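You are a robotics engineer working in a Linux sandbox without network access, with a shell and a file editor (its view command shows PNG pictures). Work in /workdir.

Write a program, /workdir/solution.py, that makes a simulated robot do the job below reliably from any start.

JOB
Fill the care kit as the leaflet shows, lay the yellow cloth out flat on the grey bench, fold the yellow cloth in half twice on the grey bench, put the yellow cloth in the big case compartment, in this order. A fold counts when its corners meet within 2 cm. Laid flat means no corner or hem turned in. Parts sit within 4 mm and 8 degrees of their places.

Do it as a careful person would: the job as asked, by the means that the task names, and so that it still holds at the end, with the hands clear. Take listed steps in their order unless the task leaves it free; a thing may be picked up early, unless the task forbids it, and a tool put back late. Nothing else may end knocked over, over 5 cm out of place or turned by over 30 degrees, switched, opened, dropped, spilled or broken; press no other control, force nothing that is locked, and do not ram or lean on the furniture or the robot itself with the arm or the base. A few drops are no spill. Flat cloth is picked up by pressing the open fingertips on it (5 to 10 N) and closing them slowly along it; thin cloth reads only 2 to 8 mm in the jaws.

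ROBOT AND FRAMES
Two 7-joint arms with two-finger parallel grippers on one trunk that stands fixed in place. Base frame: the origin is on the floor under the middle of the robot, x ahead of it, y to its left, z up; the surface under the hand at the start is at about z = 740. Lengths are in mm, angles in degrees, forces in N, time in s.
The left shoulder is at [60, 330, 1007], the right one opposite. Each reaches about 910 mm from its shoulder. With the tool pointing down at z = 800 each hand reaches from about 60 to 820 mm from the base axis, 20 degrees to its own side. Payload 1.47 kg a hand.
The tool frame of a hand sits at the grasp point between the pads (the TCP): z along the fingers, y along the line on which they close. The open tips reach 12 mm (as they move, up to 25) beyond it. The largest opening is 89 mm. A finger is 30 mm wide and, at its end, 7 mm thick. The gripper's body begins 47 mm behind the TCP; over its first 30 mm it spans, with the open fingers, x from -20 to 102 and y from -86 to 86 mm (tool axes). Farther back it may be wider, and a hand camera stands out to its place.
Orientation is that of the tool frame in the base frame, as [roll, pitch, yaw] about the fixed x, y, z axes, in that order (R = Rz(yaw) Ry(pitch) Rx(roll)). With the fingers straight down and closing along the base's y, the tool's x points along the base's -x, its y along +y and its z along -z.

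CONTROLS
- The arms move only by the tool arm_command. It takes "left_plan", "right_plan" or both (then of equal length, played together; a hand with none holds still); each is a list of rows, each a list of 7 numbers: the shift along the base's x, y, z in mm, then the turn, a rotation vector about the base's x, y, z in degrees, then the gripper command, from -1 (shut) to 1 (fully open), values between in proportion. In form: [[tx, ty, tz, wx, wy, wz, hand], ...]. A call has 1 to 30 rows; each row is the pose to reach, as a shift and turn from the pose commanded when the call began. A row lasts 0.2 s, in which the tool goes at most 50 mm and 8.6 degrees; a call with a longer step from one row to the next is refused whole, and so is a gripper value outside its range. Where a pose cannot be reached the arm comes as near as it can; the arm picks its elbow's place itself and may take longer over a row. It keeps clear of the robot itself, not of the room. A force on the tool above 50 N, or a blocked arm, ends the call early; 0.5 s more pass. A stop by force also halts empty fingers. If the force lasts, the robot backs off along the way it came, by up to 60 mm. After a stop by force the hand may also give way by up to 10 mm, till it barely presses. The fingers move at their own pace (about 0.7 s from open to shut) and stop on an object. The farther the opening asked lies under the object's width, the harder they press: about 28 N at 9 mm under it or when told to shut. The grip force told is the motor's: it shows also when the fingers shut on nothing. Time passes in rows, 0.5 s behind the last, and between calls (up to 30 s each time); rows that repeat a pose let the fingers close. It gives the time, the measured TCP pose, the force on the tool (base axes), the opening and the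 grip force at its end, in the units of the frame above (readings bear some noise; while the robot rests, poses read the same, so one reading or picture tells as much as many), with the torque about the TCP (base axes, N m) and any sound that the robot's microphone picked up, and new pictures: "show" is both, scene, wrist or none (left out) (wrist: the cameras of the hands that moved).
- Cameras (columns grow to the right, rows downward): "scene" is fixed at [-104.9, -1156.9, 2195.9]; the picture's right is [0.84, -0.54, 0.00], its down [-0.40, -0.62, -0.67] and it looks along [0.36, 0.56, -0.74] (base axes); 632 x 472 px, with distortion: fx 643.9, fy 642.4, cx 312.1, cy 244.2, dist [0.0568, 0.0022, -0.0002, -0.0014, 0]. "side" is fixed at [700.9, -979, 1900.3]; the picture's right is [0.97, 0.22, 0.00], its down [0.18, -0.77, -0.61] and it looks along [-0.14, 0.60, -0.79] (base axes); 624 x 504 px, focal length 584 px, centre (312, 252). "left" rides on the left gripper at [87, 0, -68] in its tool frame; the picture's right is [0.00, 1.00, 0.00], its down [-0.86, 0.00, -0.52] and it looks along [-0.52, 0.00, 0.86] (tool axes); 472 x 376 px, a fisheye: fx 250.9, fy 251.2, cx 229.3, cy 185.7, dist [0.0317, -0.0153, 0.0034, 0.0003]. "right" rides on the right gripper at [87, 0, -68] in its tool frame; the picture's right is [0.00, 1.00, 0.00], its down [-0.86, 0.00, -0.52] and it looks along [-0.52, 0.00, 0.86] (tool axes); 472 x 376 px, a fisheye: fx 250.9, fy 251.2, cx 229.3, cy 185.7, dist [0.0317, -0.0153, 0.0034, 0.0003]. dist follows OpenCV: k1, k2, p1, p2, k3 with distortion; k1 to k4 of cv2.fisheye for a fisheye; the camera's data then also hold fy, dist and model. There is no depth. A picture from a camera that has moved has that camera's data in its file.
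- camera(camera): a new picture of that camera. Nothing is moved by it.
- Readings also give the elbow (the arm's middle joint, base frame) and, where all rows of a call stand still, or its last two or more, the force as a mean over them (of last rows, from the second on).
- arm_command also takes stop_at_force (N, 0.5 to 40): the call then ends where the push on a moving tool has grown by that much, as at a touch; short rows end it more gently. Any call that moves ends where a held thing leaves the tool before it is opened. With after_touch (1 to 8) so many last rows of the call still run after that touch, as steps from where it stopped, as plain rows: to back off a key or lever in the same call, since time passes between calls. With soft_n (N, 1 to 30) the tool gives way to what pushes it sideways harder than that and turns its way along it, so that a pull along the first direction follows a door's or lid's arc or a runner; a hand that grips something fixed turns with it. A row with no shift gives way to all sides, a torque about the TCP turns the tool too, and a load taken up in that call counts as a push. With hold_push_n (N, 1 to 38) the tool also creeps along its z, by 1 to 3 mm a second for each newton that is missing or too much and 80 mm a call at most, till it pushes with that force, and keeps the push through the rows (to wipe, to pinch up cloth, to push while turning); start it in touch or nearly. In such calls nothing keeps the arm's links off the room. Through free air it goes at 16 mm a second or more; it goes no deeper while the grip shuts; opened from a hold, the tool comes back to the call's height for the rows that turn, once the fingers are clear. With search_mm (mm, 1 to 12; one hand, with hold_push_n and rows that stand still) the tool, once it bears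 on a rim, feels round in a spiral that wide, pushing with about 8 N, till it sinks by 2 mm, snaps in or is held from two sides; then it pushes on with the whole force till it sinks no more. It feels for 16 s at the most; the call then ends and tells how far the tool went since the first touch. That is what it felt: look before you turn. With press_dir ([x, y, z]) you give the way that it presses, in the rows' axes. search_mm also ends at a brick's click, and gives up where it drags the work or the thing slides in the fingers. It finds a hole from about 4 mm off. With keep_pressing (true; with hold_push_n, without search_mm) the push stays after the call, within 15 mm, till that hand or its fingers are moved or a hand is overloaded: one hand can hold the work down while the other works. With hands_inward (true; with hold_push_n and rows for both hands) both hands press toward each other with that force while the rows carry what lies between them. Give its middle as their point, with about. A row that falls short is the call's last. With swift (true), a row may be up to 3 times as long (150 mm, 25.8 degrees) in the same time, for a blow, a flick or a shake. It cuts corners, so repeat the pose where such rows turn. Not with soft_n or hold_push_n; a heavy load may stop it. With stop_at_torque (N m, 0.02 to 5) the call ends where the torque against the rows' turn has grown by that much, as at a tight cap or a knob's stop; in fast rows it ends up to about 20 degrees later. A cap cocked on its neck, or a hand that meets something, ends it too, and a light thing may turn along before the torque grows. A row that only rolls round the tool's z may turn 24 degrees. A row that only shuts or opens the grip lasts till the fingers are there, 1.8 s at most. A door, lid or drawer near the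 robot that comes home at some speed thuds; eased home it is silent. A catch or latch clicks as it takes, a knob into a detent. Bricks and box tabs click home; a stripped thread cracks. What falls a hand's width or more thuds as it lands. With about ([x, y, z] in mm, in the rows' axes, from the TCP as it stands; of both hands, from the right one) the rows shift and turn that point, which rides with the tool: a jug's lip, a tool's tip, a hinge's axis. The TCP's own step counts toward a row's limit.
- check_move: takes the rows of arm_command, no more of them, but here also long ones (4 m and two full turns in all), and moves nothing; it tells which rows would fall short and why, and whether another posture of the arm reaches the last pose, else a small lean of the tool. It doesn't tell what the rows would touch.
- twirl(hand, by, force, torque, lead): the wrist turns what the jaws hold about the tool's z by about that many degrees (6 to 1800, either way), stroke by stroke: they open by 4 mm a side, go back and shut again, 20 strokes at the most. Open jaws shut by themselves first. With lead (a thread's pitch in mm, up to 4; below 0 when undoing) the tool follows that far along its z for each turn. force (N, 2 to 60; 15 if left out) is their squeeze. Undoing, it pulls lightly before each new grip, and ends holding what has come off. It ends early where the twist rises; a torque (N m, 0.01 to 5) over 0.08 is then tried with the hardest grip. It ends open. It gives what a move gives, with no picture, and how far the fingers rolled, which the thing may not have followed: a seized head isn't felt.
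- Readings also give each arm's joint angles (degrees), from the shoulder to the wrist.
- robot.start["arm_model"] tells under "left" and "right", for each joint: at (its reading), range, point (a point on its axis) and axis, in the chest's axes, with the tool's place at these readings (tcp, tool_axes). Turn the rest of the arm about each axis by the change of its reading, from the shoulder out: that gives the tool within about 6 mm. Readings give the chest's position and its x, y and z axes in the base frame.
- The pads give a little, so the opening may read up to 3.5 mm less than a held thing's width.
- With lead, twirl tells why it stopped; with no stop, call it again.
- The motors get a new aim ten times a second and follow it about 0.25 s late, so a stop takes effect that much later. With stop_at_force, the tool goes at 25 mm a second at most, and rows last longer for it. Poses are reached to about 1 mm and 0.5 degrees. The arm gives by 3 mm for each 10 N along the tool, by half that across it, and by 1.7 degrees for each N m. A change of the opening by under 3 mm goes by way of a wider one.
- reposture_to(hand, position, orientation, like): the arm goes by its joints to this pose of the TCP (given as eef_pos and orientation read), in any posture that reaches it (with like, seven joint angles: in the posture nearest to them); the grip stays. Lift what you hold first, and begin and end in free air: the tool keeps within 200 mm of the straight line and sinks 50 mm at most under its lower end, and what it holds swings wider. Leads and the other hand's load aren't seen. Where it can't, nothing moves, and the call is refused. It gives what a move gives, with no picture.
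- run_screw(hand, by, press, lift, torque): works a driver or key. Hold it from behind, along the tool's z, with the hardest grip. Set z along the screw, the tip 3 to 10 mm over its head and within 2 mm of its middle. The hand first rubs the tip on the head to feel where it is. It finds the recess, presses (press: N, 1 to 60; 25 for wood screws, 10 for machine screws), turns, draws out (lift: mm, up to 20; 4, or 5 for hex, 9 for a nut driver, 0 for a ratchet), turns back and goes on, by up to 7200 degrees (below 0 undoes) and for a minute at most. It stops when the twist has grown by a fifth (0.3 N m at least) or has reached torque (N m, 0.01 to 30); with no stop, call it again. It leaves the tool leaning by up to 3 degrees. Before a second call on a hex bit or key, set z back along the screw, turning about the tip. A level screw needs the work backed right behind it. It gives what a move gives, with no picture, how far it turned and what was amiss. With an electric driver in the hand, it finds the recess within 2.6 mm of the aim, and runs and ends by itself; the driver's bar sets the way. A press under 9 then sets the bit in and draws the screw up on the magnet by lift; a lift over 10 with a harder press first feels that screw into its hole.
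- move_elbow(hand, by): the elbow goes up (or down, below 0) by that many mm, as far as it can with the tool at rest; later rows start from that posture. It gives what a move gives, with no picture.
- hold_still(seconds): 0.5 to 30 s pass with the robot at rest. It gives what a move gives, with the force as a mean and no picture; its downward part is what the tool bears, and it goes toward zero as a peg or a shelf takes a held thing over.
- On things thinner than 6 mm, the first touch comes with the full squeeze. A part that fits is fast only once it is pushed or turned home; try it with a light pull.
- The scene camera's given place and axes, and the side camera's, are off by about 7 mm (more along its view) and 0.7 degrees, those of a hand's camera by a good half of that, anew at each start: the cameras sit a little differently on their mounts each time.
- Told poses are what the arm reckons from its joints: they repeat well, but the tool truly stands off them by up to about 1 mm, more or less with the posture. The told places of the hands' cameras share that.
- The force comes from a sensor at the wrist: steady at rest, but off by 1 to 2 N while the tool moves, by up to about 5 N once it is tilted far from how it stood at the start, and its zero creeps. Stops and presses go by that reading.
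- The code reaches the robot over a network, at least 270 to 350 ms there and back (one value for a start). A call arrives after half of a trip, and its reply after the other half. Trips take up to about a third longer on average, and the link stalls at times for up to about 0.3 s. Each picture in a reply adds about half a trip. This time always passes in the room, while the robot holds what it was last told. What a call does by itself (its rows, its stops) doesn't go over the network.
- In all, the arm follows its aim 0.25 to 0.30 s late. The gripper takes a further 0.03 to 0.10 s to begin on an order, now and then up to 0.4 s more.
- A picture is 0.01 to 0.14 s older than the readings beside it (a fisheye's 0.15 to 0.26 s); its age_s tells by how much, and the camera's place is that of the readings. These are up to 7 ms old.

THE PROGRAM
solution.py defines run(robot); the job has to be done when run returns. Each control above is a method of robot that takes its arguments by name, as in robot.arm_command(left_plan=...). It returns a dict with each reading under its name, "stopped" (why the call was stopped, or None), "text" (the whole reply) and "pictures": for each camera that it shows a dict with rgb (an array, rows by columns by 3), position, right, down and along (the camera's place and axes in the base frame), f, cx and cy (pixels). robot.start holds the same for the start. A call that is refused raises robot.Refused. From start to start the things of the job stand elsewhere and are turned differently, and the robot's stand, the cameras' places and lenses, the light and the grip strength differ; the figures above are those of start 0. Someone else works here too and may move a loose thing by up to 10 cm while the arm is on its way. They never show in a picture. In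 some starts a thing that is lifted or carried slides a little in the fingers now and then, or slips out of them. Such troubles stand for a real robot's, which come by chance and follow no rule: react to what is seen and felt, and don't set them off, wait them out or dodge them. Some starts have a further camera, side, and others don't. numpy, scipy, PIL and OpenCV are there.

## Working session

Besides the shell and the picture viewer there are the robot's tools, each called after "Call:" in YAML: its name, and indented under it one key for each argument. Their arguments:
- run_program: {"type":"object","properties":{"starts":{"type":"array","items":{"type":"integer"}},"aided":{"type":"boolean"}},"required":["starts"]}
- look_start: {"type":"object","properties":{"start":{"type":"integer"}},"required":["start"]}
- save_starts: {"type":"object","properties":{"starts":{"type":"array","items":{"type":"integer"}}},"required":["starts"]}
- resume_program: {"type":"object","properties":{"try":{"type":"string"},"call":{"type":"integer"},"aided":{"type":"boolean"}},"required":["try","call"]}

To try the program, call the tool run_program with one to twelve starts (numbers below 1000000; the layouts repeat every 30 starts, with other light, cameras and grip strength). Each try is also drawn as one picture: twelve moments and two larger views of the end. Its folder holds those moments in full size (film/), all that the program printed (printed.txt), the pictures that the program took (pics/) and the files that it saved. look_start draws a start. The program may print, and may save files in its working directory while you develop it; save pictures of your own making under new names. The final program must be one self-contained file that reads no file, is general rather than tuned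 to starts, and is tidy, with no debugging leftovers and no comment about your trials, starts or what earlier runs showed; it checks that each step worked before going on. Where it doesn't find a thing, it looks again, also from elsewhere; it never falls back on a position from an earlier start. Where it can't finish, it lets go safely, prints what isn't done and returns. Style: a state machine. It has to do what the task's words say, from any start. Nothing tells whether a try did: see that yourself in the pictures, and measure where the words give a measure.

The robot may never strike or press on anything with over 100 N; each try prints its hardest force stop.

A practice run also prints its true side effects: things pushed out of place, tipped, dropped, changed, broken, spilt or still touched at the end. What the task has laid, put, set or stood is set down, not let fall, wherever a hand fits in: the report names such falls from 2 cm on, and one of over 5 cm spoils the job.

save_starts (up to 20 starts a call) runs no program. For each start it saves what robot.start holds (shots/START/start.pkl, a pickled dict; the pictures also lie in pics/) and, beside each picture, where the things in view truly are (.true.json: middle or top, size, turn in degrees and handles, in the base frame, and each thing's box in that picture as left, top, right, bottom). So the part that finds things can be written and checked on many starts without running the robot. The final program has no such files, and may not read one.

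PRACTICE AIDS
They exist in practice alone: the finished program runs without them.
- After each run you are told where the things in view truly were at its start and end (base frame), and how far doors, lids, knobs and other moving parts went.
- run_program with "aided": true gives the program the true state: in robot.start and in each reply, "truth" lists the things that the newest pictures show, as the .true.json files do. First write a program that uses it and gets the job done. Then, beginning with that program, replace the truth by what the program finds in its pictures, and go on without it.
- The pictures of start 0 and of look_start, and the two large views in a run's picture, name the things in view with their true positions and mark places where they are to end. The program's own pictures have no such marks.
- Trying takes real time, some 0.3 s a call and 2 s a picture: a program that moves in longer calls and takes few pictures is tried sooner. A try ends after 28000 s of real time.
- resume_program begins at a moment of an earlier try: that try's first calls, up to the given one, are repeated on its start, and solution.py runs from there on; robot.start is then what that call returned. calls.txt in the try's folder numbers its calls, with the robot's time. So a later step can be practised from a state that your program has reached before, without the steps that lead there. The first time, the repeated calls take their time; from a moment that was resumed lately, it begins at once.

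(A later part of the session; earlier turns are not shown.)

```bash
cd /workdir; cat src/i_cloth.py
```

```text
# ------------------------------------------------------ ways of handling cloth

SIDE_OF = {"left": 1, "right": -1}
AHEAD, LEFTWARD = vec(1, 0), vec(0, 1)


def behind_tips(tips, opening=0.0):
    """The tool's pose that brings the fingertips to a pose."""
    return tips @ Pose([0, 0, -tip_reach(opening)])


def overhead(x, y):
    return eye((x, y, BENCH_Z), 270, 380, 20)


def abreast(middle, half, across, yaws, lean=(0.0, 0.0)):
    """The poses of two shut hands whose fingertips lie to both sides of a middle, on a line with that bearing."""
    return {hand: behind_tips(Pose(vec(middle) + vec(toward(across), 0) * half * side, down(yaws[hand], lean)))
            for hand, side in SIDE_OF.items()}


def wheeled(poses, middle, yaws):
    """The way on which two shut hands come abreast round a new middle and to these yaws, keeping their distance."""
    left, right = (poses[hand]([0, 0, tip_reach(0)]) for hand in HANDS)
    before = {hand: yaw_and_lean(poses[hand].axes)[0] for hand in HANDS}
    across = bearing(left - right)
    return [abreast((left + right) / 2 * (1 - f) + f * vec(middle), norm(left - right) / 2, across + f * wrap(90 - across),
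                    {hand: before[hand] + f * wrap(yaws[hand] - before[hand]) for hand in HANDS}) for f in np.linspace(0, 1, 5)]


def legs(way):
    return {hand: [poses[hand] for poses in way] for hand in way[0]}


class ClothWorker(KitStates):
    """The ways of seeing, pressing, pinching and carrying the cloth that its states share."""

    def __init__(self, robot):
        super().__init__(robot)
        self.cloth = self.rooms = self.front = self.brink = self.zone = self.spots = self.goal = self.open_end = None
        self.folds = self.smoothings = 0
        self.missed = []
        self.random = np.random.default_rng(0)

    def outline(self, view, z):
        on_bench = lambda place: self.front - 80 < place[0] < self.front + 850 and self.brink - 1350 < place[1] < self.brink + 80
        view.hide(self.leaflet(Leaflet.CORNERS))
        self.hide_parts(view)
        return Outline(view, z, on_bench)

    def see_cloth(self, place, z):
        """Measures the cloth from two places over it; None if it is not near that place."""
        self.arms.asked["left"], cloth = FULLY_OPEN, None
        for _ in range(3):
            y = place[1]
            x = next((x for x in np.arange(max(place[0] + 60, 450), 430, -20) if self.reaches("left", overhead(x, y))), 450)
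            poses = sorted([overhead(x, y), overhead(x - 150, y)], key=lambda pose: norm(pose.place - self.arms.place("left")))
            outlines = [self.outline(view, z) for view in self.look("left", poses)]
            if len(outlines) < 2 or not all(outline.area for outline in outlines):
                break
            cloth = Cloth(*outlines)
            if norm(cloth.middle - place) < (90 if cloth.whole else 15):
                break
            place = cloth.middle
        return cloth

    def reaches(self, hand, pose):
        return 22 < self.arms.model[hand].twist(*pose) < 338 and self.rooms[hand].reaches(pose)

    def fits(self, hand, tips, opening):
        """Whether a hand can come down with its fingertips to that pose."""
        room, pose = self.rooms[hand], behind_tips(tips, opening)
        clear = room.snug.clearance(pose(hand_points(opening)[1])).min() > 8
        return clear and self.reaches(hand, pose) and self.reaches(hand, pose.raised(80))

    def ways_onto(self, hand, tip, inset, opening):
        """The fingertip poses, the best first, in which a hand can stand astride a tip of the cloth."""
        place = vec(tip.place[:2] - inset * tip.outward, BENCH_Z)
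        spots = [Pose(place, down(bearing(tip.outward) + more)) for more in (180, 0, 160, 200, -20, 20)]
        return [spot for spot in spots if self.fits(hand, spot, opening)]

    def way_in(self, spots, opening):
        """How two hands come over their spots: they turn their wrists while they are far apart."""
        x, y, _ = np.mean([spot.place for spot in spots.values()], 0)
        wide = {hand: Pose([min(x, 520), y + 175 * SIDE_OF[hand], BENCH_Z + 170], spots[hand].axes) for hand in HANDS}
        return wide, {hand: behind_tips(spots[hand], opening).raised(80) for hand in HANDS}

    def fit_together(self, spots, opening):
        wide, over = self.way_in(spots, opening)
        way = [[Pose(wide[hand].place * (1 - f) + over[hand].place * f, over[hand].axes) for hand in HANDS] for f in (0.5, 0.75, 1)]
        return (all(self.reaches(hand, wide[hand]) for hand in HANDS) and
                all(gap_between(left, opening, right, opening) > 12 for left, right in way))

    def can_go(self, way):
        """Whether two shut hands can go a way together without meeting or winding a wrist right round."""
        for hand, poses in legs(way).items():
            twists = [self.arms.model[hand].twist(*pose) for pose in poses]
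            if abs(np.diff(twists)).max() > 180 or not all(self.reaches(hand, pose) for pose in poses):
                return False
        return all(gap_between(poses["left"], 0, poses["right"], 0) > 8 for poses in way)

    def come_down(self, spots, opening, check=False):
        """Sets the fingertips of one hand or both just over their spots. With check, it first makes sure
        from close by that the cloth lies as it was seen."""
        arms = self.arms
        for hand in spots:
            arms.asked[hand] = opening
        if len(spots) == 2:
            wide, over = self.way_in(spots, opening)
            arms.go(**{hand: [(wide[hand].place, None), wide[hand], over[hand]] for hand in HANDS})
        else:
            for hand, spot in spots.items():
                self.travel(hand, behind_tips(spot, opening).raised(80))
        if check:
            view = self.view("left")
            view.hide(arms.pose("right")(np.vstack(hand_points(opening))))
            if self.cloth.strays_from(self.outline(view, self.cloth.z)) > 5:
                raise Trouble("the cloth is no longer where it was seen")
        arms.go(**{hand: [behind_tips(spot, opening).raised(25)] for hand, spot in spots.items()})
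        arms.go(**{hand: [behind_tips(spot, opening).raised(3)] for hand, spot in spots.items()}, step=11)

    def press(self, hands, force, opening, shifts=None, spin=0.0, pace=6.0):
        """Presses the fingertips on the cloth, and meanwhile brings them to an opening, shifts and spins them."""
        arms, plans = self.arms, {}
        shifts = shifts or {hand: np.zeros(2) for hand in hands}
        count = int(np.clip(max(max(norm(shifts[hand]) / pace, abs(opening - arms.asked[hand]) / 8) for hand in hands) + abs(spin) / 7, 2, 25))
        for hand in hands:
            first, plans[hand + "_plan"] = arms.asked[hand], []
            for f in np.clip(np.arange(-3, count + 2) / count, 0, 1):
                arms.asked[hand] = first + f * (opening - first)
                plans[hand + "_plan"].append([*map(float, vec(f * shifts[hand], 0, 0, 0, f * spin)), arms.grip_value(hand)])
        arms.call("arm_command", hold_push_n=force, **plans)

    def lift(self, hands, by):
        self.arms.move(**{hand: [self.arms.pose(hand).raised(by)] for hand in hands}, step=12)

    def holds_cloth(self, hand):
        return self.arms.asked[hand] == 0 and self.arms.opening(hand) > 0.9

    def pinch(self, spots, opening, force, check=False):
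        """Picks the cloth up at these spots."""
        self.come_down(spots, opening, check)
        self.press(spots, force, 0)
        self.lift(spots, 22)
        empty = [hand for hand in spots if not self.holds_cloth(hand)]
        if empty:
            self.missed += [spots[hand].place[:2] for hand in empty]
            self.arms.go(**{hand: [self.arms.pose(hand).raised(-14)] for hand in spots}, step=12)
            self.unpinch(list(spots))
            raise Trouble(f"the {empty[0]} hand did not get hold of the cloth")
        self.missed = []

    def unpinch(self, hands):
        """Opens the fingers on the bench, which spreads what they held."""
        self.press(hands, 4, 50)
        self.lift(hands, 40)

    def slide(self, place, yaw, opening, shift, spin):
        """Pushes the folded cloth along under the left hand's fingertips."""
        self.come_down({"left": Pose(vec(place, self.cloth.z - 3), down(yaw))}, opening, check=True)
        self.press(["left"], 4, opening, {"left": shift}, spin, pace=15)
        self.lift(["left"], 45)

    def lead(self, *stations, **options):
        """Takes the left hand's shut fingertips through stations: a place and a lean toward the right."""
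        self.arms.go(left=[behind_tips(Pose(station[:3], down(180, -LEFTWARD * station[3]))) for station in stations], **options)

    def scoop(self, x):
        """Takes the end of the cloth that hangs over the bench's left edge between the fingers; returns the
        fingertips' station."""
        arms, tool = self.arms, down(180, -LEFTWARD * 55)
        upward = tool[:, 1] * np.sign(tool[2, 1])

        def lower_tip_at(out, up, opening=80.0):
            return behind_tips(Pose(vec(x, self.brink + out, BENCH_Z + up) + upward * opening / 2, tool), opening)

        arms.asked["left"] = 80.0
        arms.go(left=[lower_tip_at(75, 90), lower_tip_at(75, -20)])
        arms.go(left=[lower_tip_at(60, -43), lower_tip_at(16, -43)], step=14)
        arms.go(left=[lower_tip_at(4, -43), lower_tip_at(4, 0)], step=5, stop_at_force=8)
        rows, place = [], arms.place("left")
        for arms.asked["left"] in (70, 60, 50, 40, 30, 20, 10, 0, 0, 0, 0):
            rows.append([*map(float, lower_tip_at(4, 0, arms.asked["left"]).place - place), 0, 0, 0, arms.grip_value("left")])
        arms.call("arm_command", left_plan=rows)
        if not self.holds_cloth("left"):
            raise Trouble("the fingers did not close on the cloth's end")
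        return vec(arms.pose("left")([0, 0, tip_reach(0)]), 55)

    def rest_right_hand(self, y=40):
        place = self.arms.place("right")
        rest = vec(400, self.board.place[1] + y, 1000)
        if norm(place - rest) > 10:
            self.arms.go(right=[(vec(place[0], place[1] - 60, max(place[2], BENCH_Z + 150)), None), (rest, None)])


# ----------------------------------------------------------- states: the cloth

class ClothStates(ClothWorker):
    """Each state does one step and returns the next state; judge_cloth checks what came of it."""

    def measure_bench(self):
        """Learns from the case how the left camera sits, finds the bench's front and left edges,
        and chooses where the cloth is to be laid out."""
        self.arms.asked["left"] = FULLY_OPEN
        self.arms.go(right=[(self.arms.place("right") * [1, 1, 0] + 1000 * UP, None), (vec(330, self.case.place[1] - 310, 1000), None)])
        self.rooms = {hand: self.room(hand) for hand in HANDS}
        sights = [eye(self.case([0, y, 0]), yaw, height, slant) for y, yaw, height, slant in
                  ((20, 270, 230, 45), (60, 230, 300, 40), (60, 255, 200, 52), (110, 250, 280, 50), (150, 225, 220, 55))]
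        views = self.look("left", [sight for sight in sights if self.reaches("left", sight)][:3])
        for view in views:
            self.hide_parts(view)
        if not views or fit_to_edges(Case(), self.case, views, near(self.case, 0.5, 0.05), (10, 5, 3, 2), remount=True)[1] < 0.5:
            raise Trouble("the left camera does not see the case")
        place = vec(420, self.case.place[1] + 690)
        for _ in range(3):
            view, = self.look("left", [overhead(*place)])
            to_front, to_brink = bench_end(view, place + [30, -50], -AHEAD), bench_end(view, place - [0, 100], LEFTWARD)
            if to_front and to_brink and 200 < to_brink < 280:
                self.front, self.brink = place[0] + 30 - to_front, place[1] - 100 + to_brink
                self.zone = self.choose_zone()
                return self.find_cloth
            place[1] += to_brink - 240 if to_brink else 150
        raise Trouble("the bench's edges are not in sight")

    def choose_zone(self):
        """The place for the middle of the laid cloth's far hem: beside the board, in reach of both hands."""
        for y, x in product(self.board.place[1] + [420, 400, 380], np.arange(min(self.front + 380, 660), self.front + 298, -8)):
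            if self.fits("right", Pose([x + 20, y - 145, BENCH_Z], down(135)), 50):
                break
        return vec(x, y)

    def find_cloth(self):
        for y in (self.zone[1] + 130, self.brink - 150, self.zone[1] - 200, self.zone[1] - 450):
            self.rest_right_hand(min(40, y - self.board.place[1] - 330))
            self.cloth = self.see_cloth(vec(520, y), BENCH_Z + 2)
            if self.cloth:
                self.goal = self.cloth.middle
                return self.judge_cloth if self.folds else self.choose_step
        raise Trouble("the cloth is not in sight")

    def judge_cloth(self):
        """Looks at the cloth where the last step should have left it."""
        self.rest_right_hand()
        self.cloth = self.see_cloth(self.goal, BENCH_Z + (2, 4, 7)[self.folds])
        return self.choose_step if self.cloth else self.find_cloth

    def choose_step(self):
        """Goes on if the cloth's outline shows that the steps so far have worked, else back to laying it out."""
        cloth = self.cloth
        if self.folds == 2 and cloth.measures(SIDE / 2, SIDE / 2):
            return self.turn_packet
        if self.folds and cloth.measures(SIDE, SIDE / 2):
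            self.folds = 1
            return self.slide_strip
        self.folds = 0
        if cloth.lies_flat():
            return self.fold_once
        if cloth.shows_all_corners() and self.smoothings < 5:
            return self.smooth_cloth
        return self.choose_corners

    def choose_corners(self):
        """Picks the two tips that are most like the ends of one hem, and a way to get both in hand."""
        doubt = {tip: self.random.uniform(0.9, 1) * 0.6 ** sum(norm(place - tip.place[:2]) < 45 for place in self.missed)
                 for tip in self.cloth.tips}
        inset = 24 + 5 * (len(self.missed) % 3)
        plans = []
        for worth, left, right in sorted(((worth * doubt[a] * doubt[b], a, b) for worth, a, b in self.cloth.hems()), key=lambda hem: -hem[0])[:4]:
            spots = self.plan_pair(left, right, inset)
            if spots:
                plans.append((worth, spots, None, self.lay_out))
            for tip, aim in ((right, self.zone - [100, 110]), (left, self.zone + [-40, 150])):
                shift = np.clip(aim - tip.place[:2], [-120, -260], [120, 260])
                ways = self.ways_onto("left", tip, inset, 40)
                if ways and norm(shift) > 60:
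                    plans.append((0.7 * worth, {"left": ways[0]}, ways[0].place[:2] + shift, self.fetch_corner))
                    break
        if not plans:
            return self.gather_cloth
        _, self.spots, self.goal, state = max(plans, key=lambda plan: plan[0])
        return state

    def plan_pair(self, left, right, inset):
        """Where both hands can pinch these tips, the way on which they then come abreast, and their yaws there."""
        for pair in product(self.ways_onto("left", left, inset, 38), self.ways_onto("right", right, inset, 38)):
            spots = dict(zip(HANDS, pair))
            yaws = {hand: 45 * SIDE_OF[hand] + yaw_and_lean(spots[hand].axes)[0] - bearing(tip.outward)
                    for hand, tip in zip(HANDS, (left, right))}
            way = wheeled({hand: behind_tips(spots[hand]).raised(70) for hand in HANDS}, vec(430, self.zone[1], BENCH_Z + 110), yaws)
            if self.fit_together(spots, 38) and self.can_go(way):
                return spots, way, yaws
        return None

    def fetch_corner(self):
        """Draws a corner along the bench with the left hand, to where it can be taken for laying out."""
        self.pinch(self.spots, 40, 7)
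        self.arms.go(left=[(vec(self.goal, BENCH_Z + 35), None), (vec(self.goal, BENCH_Z + 29), None)], step=25)
        self.unpinch(["left"])
        self.goal = (self.cloth.middle + self.goal - self.spots["left"].place[:2] + self.cloth.middle) / 2
        return self.judge_cloth

    def lay_out(self):
        """Takes two corners, pulls the hem between them straight, lets the cloth hang from it
        and draws it out over the bench."""
        arms, (spots, way, yaws), (x, y) = self.arms, self.spots, self.zone
        self.pinch(spots, 38, 7)
        arms.go(**legs(way), step=30, wait=1)
        arms.move(**legs([abreast(vec(430, y, BENCH_Z + 110), 165, 90, yaws)]), step=4, stop_at_force=1.5)
        half = (arms.place("left")[1] - arms.place("right")[1]) / 2 - 3
        arms.go(**legs([abreast(vec(225, y, BENCH_Z + 305), half, 90, yaws)]), step=30, wait=4)
        arms.go(**legs([abreast(vec(240, y, BENCH_Z + 285), half, 90, yaws), abreast(vec(x, y, BENCH_Z + 4), half, 90, yaws)]), step=28, wait=1)
        self.unpinch(HANDS)
        self.goal, self.smoothings = self.zone - [130, 0], 0
        return self.judge_cloth

    def smooth_cloth(self):
        """Strokes two corners, the far and the near ones in turn, out to where a flat cloth has them."""
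        cloth, ways, shifts = self.cloth, {}, {}
        out = cloth.frame(AHEAD)[1] * (-1) ** self.smoothings
        left = left_of(out) * (-1) ** self.smoothings
        self.smoothings += 1
        corners = sorted((tip.place[:2] for tip in cloth.corner_tips()), key=lambda place: place @ out)
        pair = sorted(corners[2:], key=lambda place: -place @ left)
        hem = out * max(corners[1] @ out + SIDE + 3, corners[3] @ out + 8) + left * (np.mean(pair, 0) @ left)
        for (hand, side), corner in zip(SIDE_OF.items(), pair):
            ways[hand] = self.ways_onto(hand, Tip(corner, unit(out + side * left), 1), 25, 24)
            shifts[hand] = hem + side * left * (SIDE / 2 + 2) - corner
        spots = next((spots for spots in (dict(zip(HANDS, pair)) for pair in product(*ways.values())) if self.fit_together(spots, 50)), None)
        if not spots:
            return self.choose_corners
        self.come_down(spots, 24)
        self.press(HANDS, 3, 50, shifts)
        self.lift(HANDS, 40)
        self.goal = cloth.middle
        return self.judge_cloth

    def gather_cloth(self):
        raise Trouble("no corner of the cloth can be taken")

    def fold_x(self):
        return max(self.front + 98, 350)

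    def fold_once(self):
        """Lifts the cloth by its middle line, so that its halves hang together, and lays them down."""
        arms, (middle, across, length, _) = self.arms, self.cloth.frame(LEFTWARD)
        yaws = {"left": 270, "right": 90}
        spots = {hand: Pose(vec(middle + side * across * (length / 2 - 18), BENCH_Z), down(yaws[hand] + bearing(across) - 90))
                 for hand, side in SIDE_OF.items()}
        if not all(self.fits(hand, spots[hand], 40) for hand in HANDS):
            return self.choose_corners
        self.pinch(spots, 40, 5, check=True)
        x, y, top = self.fold_x() + 75, self.zone[1], BENCH_Z + 137
        arms.go(**{hand: [(vec(arms.place(hand)[:2], top + 45), None)] for hand in HANDS}, step=25)
        arms.go(**legs(wheeled({hand: arms.pose(hand) for hand in HANDS}, vec(x - 177, y, top + 20), yaws)), step=30, wait=3)
        stations = ((-177, top + 8, 0), (-162, top - 12, 0), (-50, BENCH_Z + 25, 20), (0, BENCH_Z + 5.5, 25))
        arms.go(**legs([abreast((x + ahead, y, z), length / 2 - 18, 90, yaws, -AHEAD * lean) for ahead, z, lean in stations]), step=18, wait=1)
        arms.set_fingers({hand: 16 for hand in HANDS})
        arms.go(**{hand: [arms.pose(hand) @ Pose([0, 0, -40])] for hand in HANDS}, step=12)
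        self.goal, self.folds = vec(x - 75, y), 1
        return self.judge_cloth

    def slide_strip(self):
        """Slides the once folded cloth till one end hangs over the bench's left edge."""
        middle, along, length, _ = self.cloth.frame(self.cloth.long_way(LEFTWARD))
        end, aim, askew = middle + along * length / 2, vec(self.fold_x(), self.brink + 30), wrap(90 - bearing(along))
        if (abs(aim - end) < [15, 8]).all() and abs(askew) < 4:
            return self.fold_again
        self.slide(end - 52 * along, 270 - askew, 80, aim - 52 * LEFTWARD - end + 52 * along, askew)
        self.goal = aim - [0, SIDE / 2]
        return self.judge_cloth

    def fold_again(self):
        """Takes the overhanging end and brings it over, in an arc, on to the other end."""
        arms, (middle, along, length, _) = self.arms, self.cloth.frame(LEFTWARD)
        end, other_end = middle + along * length / 2, middle - along * length / 2
        first = self.scoop(end[0] - along[0] * (end[1] - self.brink))
        last = vec(other_end + along * (end[1] - self.brink + 11), BENCH_Z + 12, -38)
        arc = np.radians(np.linspace(15, 180, 12))
        stations = first + np.outer((1 - np.cos(arc)) / 2, last - first) + np.outer(np.sin(arc), [0, 0, 115, 0])
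        stations[:, 3] = np.interp(arc, [0, np.pi], [first[3], last[3]])
        self.lead(*stations[:6], step=22)
        self.lead(*stations[6:], step=15, wait=1)
        arms.set_fingers({"left": 10})
        arms.go(left=[(arms.place("left") + away, None) for away in ([0, -35, 8], [0, -45, 60])], step=10)
        self.goal, self.folds, self.open_end = other_end + along * SIDE / 4, 2, -along
        return self.judge_cloth

    def turn_packet(self):
        """Turns the twice folded cloth on the bench till the end with its four hems hangs over the edge."""
        middle, self.open_end, length, _ = self.cloth.frame(self.open_end)
        aim, spin = vec(self.fold_x(), self.brink + 34 - length / 2), wrap(-bearing(self.open_end)) + 90
        if (abs(aim - middle) < [15, 8]).all() and abs(spin) < 5:
            return self.carry_packet
        self.slide(middle, 270 - spin, 70, aim - middle, spin)
        self.goal, self.open_end = aim, LEFTWARD
        return self.judge_cloth

    def carry_packet(self):
        """Takes the folded cloth by its hems, lets it hang into the big compartment and lays it down there."""
        arms, aside = self.arms, 18
        arms.go(right=[(vec(330, self.case.place[1] - 310, 1000), None)])
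        x, y, z, lean = self.scoop(self.cloth.frame(LEFTWARD)[0][0] + aside)
        self.lead((x, y - 14, z + 60, lean), (x, y - 64, z + 160, lean), step=20, wait=2)
        stations = [vec(self.case([aside, y, z]), lean) for y, z, lean in
                    ((240, 148, 55), (0, 143, 55), (-14, 115, 55), (-2, 90, 55), (91, 18, 42), (117, -4, 32), (119, -12, 28))]
        self.lead(*stations[:2], step=35, wait=4)
        self.lead(*stations[2:], step=12, wait=1)
        arms.set_fingers({"left": 14})
        arms.go(left=[(arms.place("left") + away, None) for away in ([0, 22, 22], [0, 35, 80])], step=10)
        return self.check_case

    def check_case(self):
        """Looks whether the cloth lies folded in the big compartment."""
        self.travel("left", PARKED["left"])
        self.arms.asked["right"] = FULLY_OPEN
        views = self.look("right", [eye(self.case([x, 63, -20]), 150, 270, 20) for x in (-50, 40)])
        self.cloth = Cloth(*(self.outline(view, BENCH_Z + 24) for view in views))
        if self.cloth.measures(SIDE / 2, SIDE / 2):
            print("The job is done.")
        return None

    def recover(self):
        """Lays down what is still held, brings the hands clear and looks anew."""
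        if self.zone is None:
            return self.recover_kit()
        arms = self.arms
        if arms.place("left")[2] < BENCH_Z + 60 and arms.place("left")[1] > self.brink - 20 and arms.tool("left")[1, 2] < -0.5:
            arms.set_fingers({"left": 80})
            arms.move(left=[(arms.place("left") + away, None) for away in ([0, 0, -20], [0, 70, -20], [0, 70, 100])], step=20)
        holding = [hand for hand in HANDS if self.holds_cloth(hand)]
        if holding:
            shift = np.clip(self.zone[0] - max(arms.place(hand)[0] for hand in holding), -200, 300)
            arms.move(**{hand: [(vec(arms.place(hand)[:2] + [shift, 0], BENCH_Z + 30), None)] for hand in holding}, step=25)
            self.unpinch(holding)
        arms.move(**{hand: [(vec(arms.place(hand)[:2], max(arms.place(hand)[2], BENCH_Z + 140)), None)] for hand in HANDS})
        return self.find_cloth

    def give_up(self, state):
        print("Not done:", state)
```

```bash
cd /workdir; cat src/a_geometry.py src/b_motion.py src/c_vision.py
```

```text
import time
from collections import Counter
from dataclasses import dataclass
from itertools import permutations, product

import cv2
import numpy as np
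from scipy import ndimage, optimize
from scipy.spatial.transform import Rotation

# Lengths are in mm, angles in degrees, forces in N; places are in the base frame.
BENCH_Z = 740.0
HANDS = ("left", "right")
UP = np.array([0.0, 0.0, 1.0])
FULLY_OPEN = 88.8
HOVER_Z = BENCH_Z + 140


class Trouble(Exception):
    """A step did not work; the state that began it decides what comes next."""


# ------------------------------------------------------------------ geometry

def vec(*parts):
    return np.hstack(parts).astype(float)


def norm(v):
    return np.linalg.norm(v, axis=-1)


def unit(v):
    v = np.asarray(v, float)
    return v / np.maximum(norm(v), 1e-9)[..., None]


def turn(rotation_vector):
    return Rotation.from_rotvec(rotation_vector, degrees=True).as_matrix()


def turn_vector(matrix):
    return Rotation.from_matrix(matrix).as_rotvec(degrees=True)


def swing(a, b):
    """The shortest turn that takes direction a to direction b."""
    axis = np.cross(a, b)
    return turn(unit(axis) * np.degrees(np.arctan2(norm(axis), np.dot(a, b))))


def angle_between(a, b):
    return np.degrees(np.arccos(np.clip(np.sum(unit(a) * unit(b), axis=-1), -1, 1)))


def bearing(v):
    return np.degrees(np.arctan2(v[1], v[0]))


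def toward(angle):
    return np.array([np.cos(np.radians(angle)), np.sin(np.radians(angle))])


def wrap(angle, period=360.0):
    return (angle + period / 2) % period - period / 2


def down(yaw, lean=(0.0, 0.0)):
    """Tool axes with the fingers down. The camera rides on the side opposite to the yaw's
    direction; the fingertips are swung along the level vector lean by its length in degrees."""
    return turn([lean[1], -lean[0], 0]) @ turn([0, 0, yaw]) @ np.diag([-1.0, 1.0, -1.0])


def yaw_and_lean(axes):
    lean = swing(-UP, axes[:, 2])
    about = turn_vector(lean)
    return bearing(-(lean.T @ axes)[:, 0]), np.array([-about[1], about[0]])


class Pose:
    """A place with axes; pose(points) takes a thing's own points to the frame in which it stands."""

    def __init__(self, place=(0, 0, 0), axes=np.eye(3)):
        self.place, self.axes = np.array(place, float), np.array(axes, float)

    def __call__(self, points):
        return np.asarray(points, float) @ self.axes.T + self.place

    def __matmul__(self, other):
        return Pose(self(other.place), self.axes @ other.axes)

    def __iter__(self):
        return iter((self.place, self.axes))

    def own(self, points):
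        return (np.asarray(points, float) - self.place) @ self.axes

    def inverse(self):
        return Pose(self.own([0, 0, 0]), self.axes.T)

    def raised(self, by):
        return Pose(self.place + by * UP, self.axes)

    def moved(self, change):
        """Shifted by change[:3] and turned about its place by the rotation vector change[3:]."""
        return Pose(self.place + change[:3], turn(change[3:]) @ self.axes)


def level_pose(x, y, z, yaw):
    return Pose([x, y, z], turn([0, 0, yaw]))


def tip_reach(opening):
    """How far the fingertips stand out beyond the TCP."""
    return float(np.interp(opening, [0, 15, 30, 50, 70, 89], [25.0, 25.5, 25.1, 23.2, 19.1, 12.5]))


# ---------------------------------------------------------------------- arms

class ArmModel:
    """Kinematics of one arm, to tell beforehand what it can reach."""

    def __init__(self, start, hand):
        model = start["arm_model"][hand]
        chest, axes = np.array(start["chest position"]), np.array(start["chest axes"]).T
        self.at = np.array(model["at"])
        self.low, self.high = np.array(model["range"]).T
        self.points = chest + np.array(model["point"]) @ axes.T
        self.axes = np.array(model["axis"]) @ axes.T
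        self.tcp = chest + axes @ model["tcp"]
        self.tool = axes @ np.array(model["tool_axes"]).T
        self.shoulder = self.points[0]
        self.side = 1.0 if hand == "left" else -1.0

    def forward(self, joints):
        """The TCP, the tool's axes, and each joint's point and axis."""
        total, shift, points, axes = np.eye(3), np.zeros(3), [], []
        for point, axis, own in zip(self.points, self.axes, turn(self.axes * (joints - self.at)[:, None])):
            points.append(total @ point + shift)
            axes.append(total @ axis)
            total = total @ own
            shift = points[-1] - total @ point
        return total @ self.tcp + shift, total @ self.tool, np.array(points), np.array(axes)

    def solve(self, place, tool, joints, margin=4.0):
        """Joint angles near the given ones for a pose, with the elbow kept up; None if out of reach."""
        joints = np.array(joints, float)
        for _ in range(40):
            tcp, now, points, axes = self.forward(joints)
            miss = vec((place - tcp) / 5, turn_vector(tool @ now.T))
            if norm(miss) < 0.2:
                return joints
            jacobian = np.vstack([np.cross(axes, tcp - points).T * np.radians(1) / 5, axes.T])
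            inverse = jacobian.T @ np.linalg.inv(jacobian @ jacobian.T + 0.02 * np.eye(6))
            step = inverse @ miss
            joints = np.clip(joints + step * min(1.0, 20 / np.abs(step).max()), self.low + margin, self.high - margin)
        return None

    def heading(self, place):
        return bearing(place[:2] - self.shoulder[:2])

    def twist(self, place, tool):
        """How far the last joint is wound at a pose; it cannot pass from 360 on to 0."""
        return (yaw_and_lean(tool)[0] - self.heading(place - 247 * tool[:, 2])) % 360

    def posture(self, place, tool):
        """The elbow-up posture for a pose, or None."""
        seed = [-self.side * self.heading(place - 247 * tool[:, 2]), 10, 0, 100, 0, 70,
                self.side * np.clip(self.twist(place, tool) - 180, -165, 165)]
        return self.solve(place, tool, seed)


class Arms:
    """Moves the hands through absolute poses and keeps the newest readings."""

    def __init__(self, robot):
        self.robot = robot
        self.readings = robot.start
        self.model = {hand: ArmModel(robot.start, hand) for hand in HANDS}
        self.asked = {hand: FULLY_OPEN if self.opening(hand) > 85 else 0.0 for hand in HANDS}

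    def place(self, hand):
        return np.array(self.readings[hand + "_eef_pos"], float)

    def tool(self, hand):
        return Rotation.from_euler("xyz", self.readings[hand + "_orientation"], degrees=True).as_matrix()

    def pose(self, hand):
        return Pose(self.place(hand), self.tool(hand))

    def opening(self, hand):
        return self.readings[hand + "_width"]

    def force(self, hand):
        return np.array(self.readings[hand + "_force"], float)

    def joints(self, hand):
        return np.array(self.readings[hand + "_joint angles"], float)

    def call(self, control, **arguments):
        try:
            reply = getattr(self.robot, control)(**arguments)
        except self.robot.Refused as refusal:
            raise Trouble(f"{control} was refused: {refusal}")
        if "left_eef_pos" in reply:
            self.readings = reply
        return reply

    def grip_value(self, hand):
        return float(np.clip(2 * self.asked[hand] / FULLY_OPEN - 1, -1, 1))

    def present_pose(self, hand):
        """Place, yaw and lean, the yaw counted as the last joint is wound."""
        model, place, tool = self.model[hand], self.place(hand), self.tool(hand)
        yaw, lean = yaw_and_lean(tool)
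        wound = model.heading(place - 247 * tool[:, 2]) + 180 + model.side * self.joints(hand)[6]
        return vec(place, wound + wrap(yaw - wound), lean)

    def wound_pose(self, hand, place, tool, before):
        """The same for a pose to come: the yaw is wound so that the last joint stays in its range."""
        if tool is None:
            return vec(place, before[3:])
        yaw, lean = yaw_and_lean(tool)
        heading = self.model[hand].heading(np.asarray(place) - 247 * tool[:, 2])
        near = before[3] + wrap(yaw - before[3])
        return vec(place, near if -12 < near - heading < 372 else heading + (yaw - heading) % 360, lean)

    def move(self, step=45.0, wait=0, turn_step=8.0, **options):
        """Takes left and/or right through lists of (place, tool axes or None), leg by leg together.
        Returns why it stopped early, or None."""
        legs = {hand: options.pop(hand) for hand in HANDS if hand in options}
        poses = {hand: [self.present_pose(hand)] for hand in legs}
        for leg in zip(*legs.values()):
            ends = {hand: self.wound_pose(hand, *goal, poses[hand][-1]) for hand, goal in zip(legs, leg)}
            changes = [ends[hand] - poses[hand][-1] for hand in legs]
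            count = int(np.ceil(max(max(norm(c[:3]) / step, (abs(c[3]) + norm(c[4:])) / turn_step, 1) for c in changes)))
            for hand in legs:
                poses[hand] += list(np.linspace(poses[hand][-1], ends[hand], count + 1)[1:])
        todo = {hand: poses[hand][1:] + poses[hand][-1:] * wait for hand in legs}
        while any(todo.values()):
            plans = {hand: self.rows_for(hand, todo[hand][:30]) for hand in legs}
            count = min(len(rows) for rows in plans.values())
            reply = self.call("arm_command", **{hand + "_plan": plans[hand][:count] for hand in legs}, **options)
            if reply["stopped"]:
                return reply["stopped"]
            for hand in legs:
                if norm(self.place(hand) - todo[hand][count - 1][:3]) > 12 or f"{hand} hand out of reach" in reply["text"]:
                    return f"the {hand} hand fell short"
                todo[hand] = todo[hand][count:]
        return None

    def rows_for(self, hand, poses):
        place, tool, yaw = self.place(hand), self.tool(hand), self.present_pose(hand)[3]
        rows = []
        for pose in poses:
            if abs(pose[3] - yaw) > 165:
                break
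            rows.append([*map(float, pose[:3] - place), *map(float, turn_vector(down(pose[3], pose[4:]) @ tool.T)),
                         self.grip_value(hand)])
        return rows

    def go(self, **legs_and_options):
        """Like move, for ways that have to be gone to their end."""
        stopped = self.move(**legs_and_options)
        if stopped:
            raise Trouble(stopped)

    def set_fingers(self, openings, steps=1, lead_in=0, **options):
        """Brings the fingers of some hands to these openings in some even steps, with the arms at rest."""
        plans = {}
        for hand, opening in openings.items():
            first = self.asked[hand] if self.asked[hand] > self.opening(hand) - 2 else self.opening(hand)
            plans[hand + "_plan"] = [[0] * 6 + [self.grip_value(hand)]] * lead_in
            for self.asked[hand] in np.linspace(first, opening, steps + 1)[1:]:
                plans[hand + "_plan"].append([0] * 6 + [self.grip_value(hand)])
            plans[hand + "_plan"].append([0] * 6 + [self.grip_value(hand)])
        return self.call("arm_command", **plans, **options)

    def reposture(self, hand, place, tool):
        """Brings an arm into its elbow-up posture; both ends have to lie in free air."""
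        like = self.model[hand].posture(place, tool)
        if like is None:
            raise Trouble(f"the {hand} arm has no posture for {np.round(place)}")
        self.call("reposture_to", hand=hand, position=list(map(float, place)), like=list(map(float, like)),
                  orientation=list(map(float, Rotation.from_matrix(tool).as_euler("xyz", degrees=True))))


# ------------------------------------------------------------------ pictures

def hand_boxes(opening):
    """Boxes that enclose a hand, in its tool axes: fingertips, fingers, joints, links, body, motor, camera, wrist."""
    tip, half = tip_reach(opening), opening / 2
    boxes = [((-15, half, tip - 13), (15, half + 7, tip)), ((-15, half, tip - 42), (15, half + 12, tip - 13)),
             ((-16, half, -60), (16, half + 20, tip - 42)), ((-16, half / 2, -75), (16, 58 + 0.32 * opening, tip - 60))]
    boxes = [box for (x0, y0, z0), (x1, y1, z1) in boxes for box in (((x0, y0, z0), (x1, y1, z1)), ((x0, -y1, z0), (x1, -y0, z1)))]
    return np.array(boxes + [((-25, -53, -155), (30, 53, -47)), ((-57, -35, -120), (-25, 35, -83)),
                             ((30, -16, -100), (105, 16, -50)), ((-40, -40, -300), (40, 40, -155))], float)


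def surface(boxes, spacing):
    """Points all over the faces of some boxes."""
    points = []
    for low, high in boxes:
        grid = np.stack(np.meshgrid(*(np.linspace(a, b, int((b - a) / spacing) + 2) for a, b in zip(low, high))), -1).reshape(-1, 3)
        points.append(grid[((grid == low) | (grid == high)).any(1)])
    return np.vstack(points)


MOUNT_DOUBT = np.array([4.0, 4.0, 6.0, 0.4, 0.4, 0.4])

# Ranges of hue (degrees), saturation and value (percent, the bench being 56), and how telling a match is.
COLOURS = {
    "orange": ((15, 23), (65, 95), (25, 150), 1.0), "handle": ((22, 30), (47, 69), (22, 90), 1.0),
    "brown": ((13, 28), (48, 95), (8, 48), 1.0), "label": ((26, 62), (10, 26), (22, 150), 0.5),
    "blue": ((208, 226), (45, 95), (15, 150), 1.0), "red": ((-8, 10), (58, 95), (20, 150), 1.0),
    "green": ((115, 150), (32, 70), (15, 60), 1.0), "gold": ((36, 68), (38, 90), (8, 150), 1.0),
    "white": ((-180, 180), (-9, 13), (28, 150), 0.15), "black": ((-180, 180), (-9, 110), (-9, 25), 0.4),
    "foam": ((-180, 180), (-9, 16), (5, 32), 1.0), "wood": ((25, 37), (28, 50), (35, 150), 1.0),
    "paper": ((0, 50), (4, 30), (35, 150), 1.0), "bench": ((-180, 180), (-9, 4), (25, 150), 1.0),
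    "bristle": ((-20, 50), (9, 45), (2, 30), 0.7), "yellow": ((36, 58), (44, 150), (14, 150), 1.0),
}


class Camera:
    """What is learnt about a hand's camera: how it really sits on its mount, and its colour cast."""

    def __init__(self):
        self.mount = np.zeros(6)
        self.gain = None


class View:
    """One fisheye picture of a hand's camera."""

    def __init__(self, picture, camera, hand_pose, opening):
        self.camera, self.hand_pose, self.opening = camera, hand_pose, opening
        self.told = Pose(picture["position"], np.array([picture["right"], picture["down"], picture["along"]]).T)
        self.focal, self.centre = vec(picture["f"], picture["fy"]), vec(picture["cx"], picture["cy"])
        self.bend = vec(picture["dist"][3::-1], 1)
        rgb = np.asarray(picture["rgb"], np.float32)
        if camera.gain is None:
            light = rgb.mean(-1)
            grey = (np.ptp(rgb, axis=-1) < 0.3 * light) & (light > np.median(light))
            camera.gain = 142 / np.median(rgb[grey], axis=0)
        self.rgb = rgb * camera.gain
        self.hsv = cv2.cvtColor(cv2.GaussianBlur(self.rgb / 255, (0, 0), 0.6), cv2.COLOR_RGB2HSV) * np.float32([1, 100, 100])
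        self.clear = cv2.circle(np.zeros(rgb.shape[:2], np.float32), tuple(map(int, self.centre)), 267, 1, -1)
        self.evidence_for = {}
        for box in hand_boxes(opening)[:9]:
            self.hide(hand_pose(surface([box], 20)))

    def pose(self, mount=None):
        return self.told @ Pose().moved(self.camera.mount if mount is None else mount)

    def project(self, points, mount=None):
        seen = self.pose(mount).own(points)
        radius = np.maximum(np.hypot(seen[..., 0], seen[..., 1]), 1e-9)
        angle = np.minimum(np.arctan2(radius, seen[..., 2]), 1.5)
        return self.centre + self.focal * seen[..., :2] * (angle * np.polyval(self.bend, angle ** 2) / radius)[..., None]

    def rays(self, pixels):
        offset = (np.asarray(pixels, float) - self.centre) / self.focal
        angle = bent = norm(offset)
        for _ in range(4):
            angle = bent / np.polyval(self.bend, angle ** 2)
        return np.concatenate([unit(offset) * np.sin(angle)[..., None], np.cos(angle)[..., None]], -1) @ self.pose().axes.T

    def hide(self, points):
        """Marks what lies behind a body with these points as out of sight: clear is 0 there, elsewhere 1."""
        outline = cv2.convexHull(np.int32(np.round(self.project(points))))
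        cv2.polylines(cv2.fillConvexPoly(self.clear, outline, 0), [outline], True, 0, 2)
        self.evidence_for = {}

    def share_of(self, colour, fade=6):
        """For each pixel, from 0 to 1, how well it has that colour; fade is the range of saturation in which that changes."""
        share = 1.0
        for channel, (low, high), softness in zip(range(3), COLOURS[colour], (3, fade, 6)):
            off = self.hsv[..., channel] - (low + high) / 2
            inside = (high - low) / 2 - abs(wrap(off) if channel == 0 else off)
            share = share * np.clip(0.5 + inside / softness, 0, 1)
        return share.astype(np.float32)

    def evidence(self, colour):
        """For each pixel, how much it speaks for that colour (or, below zero, against it)."""
        if colour not in self.evidence_for:
            self.evidence_for[colour] = (self.share_of(colour) * (COLOURS[colour][3] + 0.45) - 0.45) * self.clear
        return self.evidence_for[colour]

    def on_level(self, pixels, z):
        """The points at height z that these pixels show."""
        eye, rays = self.pose().place, self.rays(pixels)
        return eye + rays * ((z - eye[2]) / np.minimum(rays[..., 2], -0.05))[..., None]


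def sample(image, pixels, outside=0.0):
    """The image's values at these pixels, of any array shape."""
    flat = np.asarray(pixels, np.float32).reshape(-1, 2)
    sheet = np.resize(flat, (len(flat) // 1024 + 1, 1024, 2))
    values = cv2.remap(image, sheet, None, cv2.INTER_LINEAR, borderMode=cv2.BORDER_CONSTANT, borderValue=[outside] * 4)
    return values.reshape(-1, *image.shape[2:])[:len(flat)].reshape(np.shape(pixels)[:-1] + image.shape[2:])


def find_edges(view, points, tangents, sense, reach):
    """Looks across projected lines, reach pixels to each side, for the edges that they make in the picture.
    With sense +1 or -1 the picture has to get lighter to the line's right or left, with 0 any change counts.
    Returns the edges' pixels, their normals and how sure each is."""
    pixels = view.project(points)
    along = unit(view.project(points + 0.3 * tangents) - pixels)
    across = along @ [[0, 1], [-1, 0]]
    offsets = np.arange(-reach - 2, reach + 2.1, 0.5)
    comb = pixels[:, None, None] + offsets[:, None, None] * across[:, None, None] + np.c_[[-1.2, 0, 1.2]] * along[:, None, None]
    slope = ndimage.gaussian_filter1d(sample(view.rgb, comb).mean(2), 1.4, axis=1, order=1, mode="nearest")
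    strength = np.where(sense[:, None] == 0, norm(slope) / 1.7, sense[:, None] * slope.mean(-1))
    strength *= sample(view.clear, comb[:, :, 1]) > 0.99
    middle = strength[:, 1:-1]
    peaks = (middle > strength[:, :-2]) & (middle > strength[:, 2:]) & (strength[:, :-2] > 0) & (strength[:, 2:] > 0)
    best = np.argmax(middle * peaks * np.exp(-0.5 * (offsets[1:-1] / reach) ** 2), axis=1)
    before, peak, after = (strength[np.arange(len(best)), best + k] for k in range(3))
    offset = offsets[best + 1] + 0.25 * (before - after) / np.minimum(before - 2 * peak + after, -1e-6)
    sure = np.clip(peak / 3, 0, 1) * peaks[np.arange(len(best)), best]
    return pixels + np.where(sure > 0, offset, 0)[:, None] * across, across, sure


def fit_to_edges(thing, pose, views, doubt, reaches=(4, 3, 2, 2), remount=False):
    """Moves a thing till its contours lie on the pictures' edges. doubt(pose) gives what is known beforehand,
    as misses in standard deviations. With remount, the camera's place on its mount is fitted too.
    Returns the pose and the share of the contours in sight that found their edge."""
    camera, share = views[0].camera, 0.0
    for reach in np.repeat(reaches, 2):
        marks, in_sight = [], 0
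        for view in views:
            points, tangents, sense = thing.contours(pose.own(view.pose().place))
            marks.append((view, points, *find_edges(view, pose(points), tangents @ pose.axes.T, sense, reach)))
            in_sight += sample(view.clear, view.project(pose(points))).sum()

        def misses(change):
            now, mount = pose.moved(change[:6]), camera.mount + (change[6:] if remount else 0)
            return vec(*[np.sum((view.project(now(points), mount) - pixels) * normals, -1)
                         for view, points, pixels, normals, _ in marks], doubt(now), mount / MOUNT_DOUBT)

        steps = 0.01 * np.eye(12 if remount else 6)
        miss, sure = misses(0 * steps[0]), vec(*[mark[-1] for mark in marks])
        jacobian = np.array([misses(step) - miss for step in steps]).T / 0.01
        weights, change = np.ones(len(miss)), 0 * steps[0]
        for _ in range(5):
            left = (miss + jacobian @ change)[:len(sure)]
            weights[:len(sure)] = 0.6 * sure / (1 + (left / (0.25 * reach)) ** 2)
            change = -np.linalg.solve(jacobian.T * weights @ jacobian + 0.02 * np.eye(len(steps)), jacobian.T * weights @ miss)
        pose, share = pose.moved(change[:6]), np.sum(sure * (abs(left) < 0.8)) / max(in_sight, 30)
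        if remount:
            camera.mount = camera.mount + change[6:]
    return pose, share


def colour_match(thing, places, axes, views):
    """For many poses of a thing: its area (square mm, summed over the views) that shows in the right colours,
    less what does not."""
    own_places, own_normals, colours = thing.skin
    points = own_places @ axes.transpose(0, 2, 1) + places[:, None]
    normals = own_normals @ axes.transpose(0, 2, 1)
    score = np.zeros(len(places))
    for view in views:
        area = np.maximum(np.einsum("ijk,ijk->ij", normals, unit(view.pose().place - points)), 0)
        pixels = view.project(points)
        for colour in set(colours):
            patches = colours == colour
            score += np.sum(area[:, patches] * sample(view.evidence(colour), pixels[:, patches]), 1)
    return score


def evolve(rate, places, axes, shift, swivel, rounds=9):
    """Breeds from the given poses the one that rate likes best; shift and swivel give the first steps' sizes."""
    random = np.random.default_rng(0)
    for scale in 0.72 ** np.arange(rounds):
        best = np.argsort(-rate(places, axes))[:int(4 + 20 * scale)]
        parents = np.tile(best, 130 // len(best))
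        noise = random.normal(size=(2, len(parents), 3)) * scale * (np.arange(len(parents)) >= len(best))[:, None]
        places, axes = places[parents] + noise[0] * shift, turn(noise[1] * swivel) @ axes[parents]
    best = np.argmax(rate(places, axes))
    return Pose(places[best], axes[best])


def colour_spots(views, colour, points, count):
    """Those of the points, well apart, on which most views show a patch of that colour."""
    votes = sum(sample(cv2.GaussianBlur(view.share_of(colour) * view.clear, (0, 0), 5), view.project(points)) for view in views)
    spots = []
    while len(spots) < count and votes.max() > 0.1:
        spots.append(points[np.argmax(votes)])
        votes[norm(points[:, :2] - spots[-1][:2]) < 60] = 0
    return spots
```

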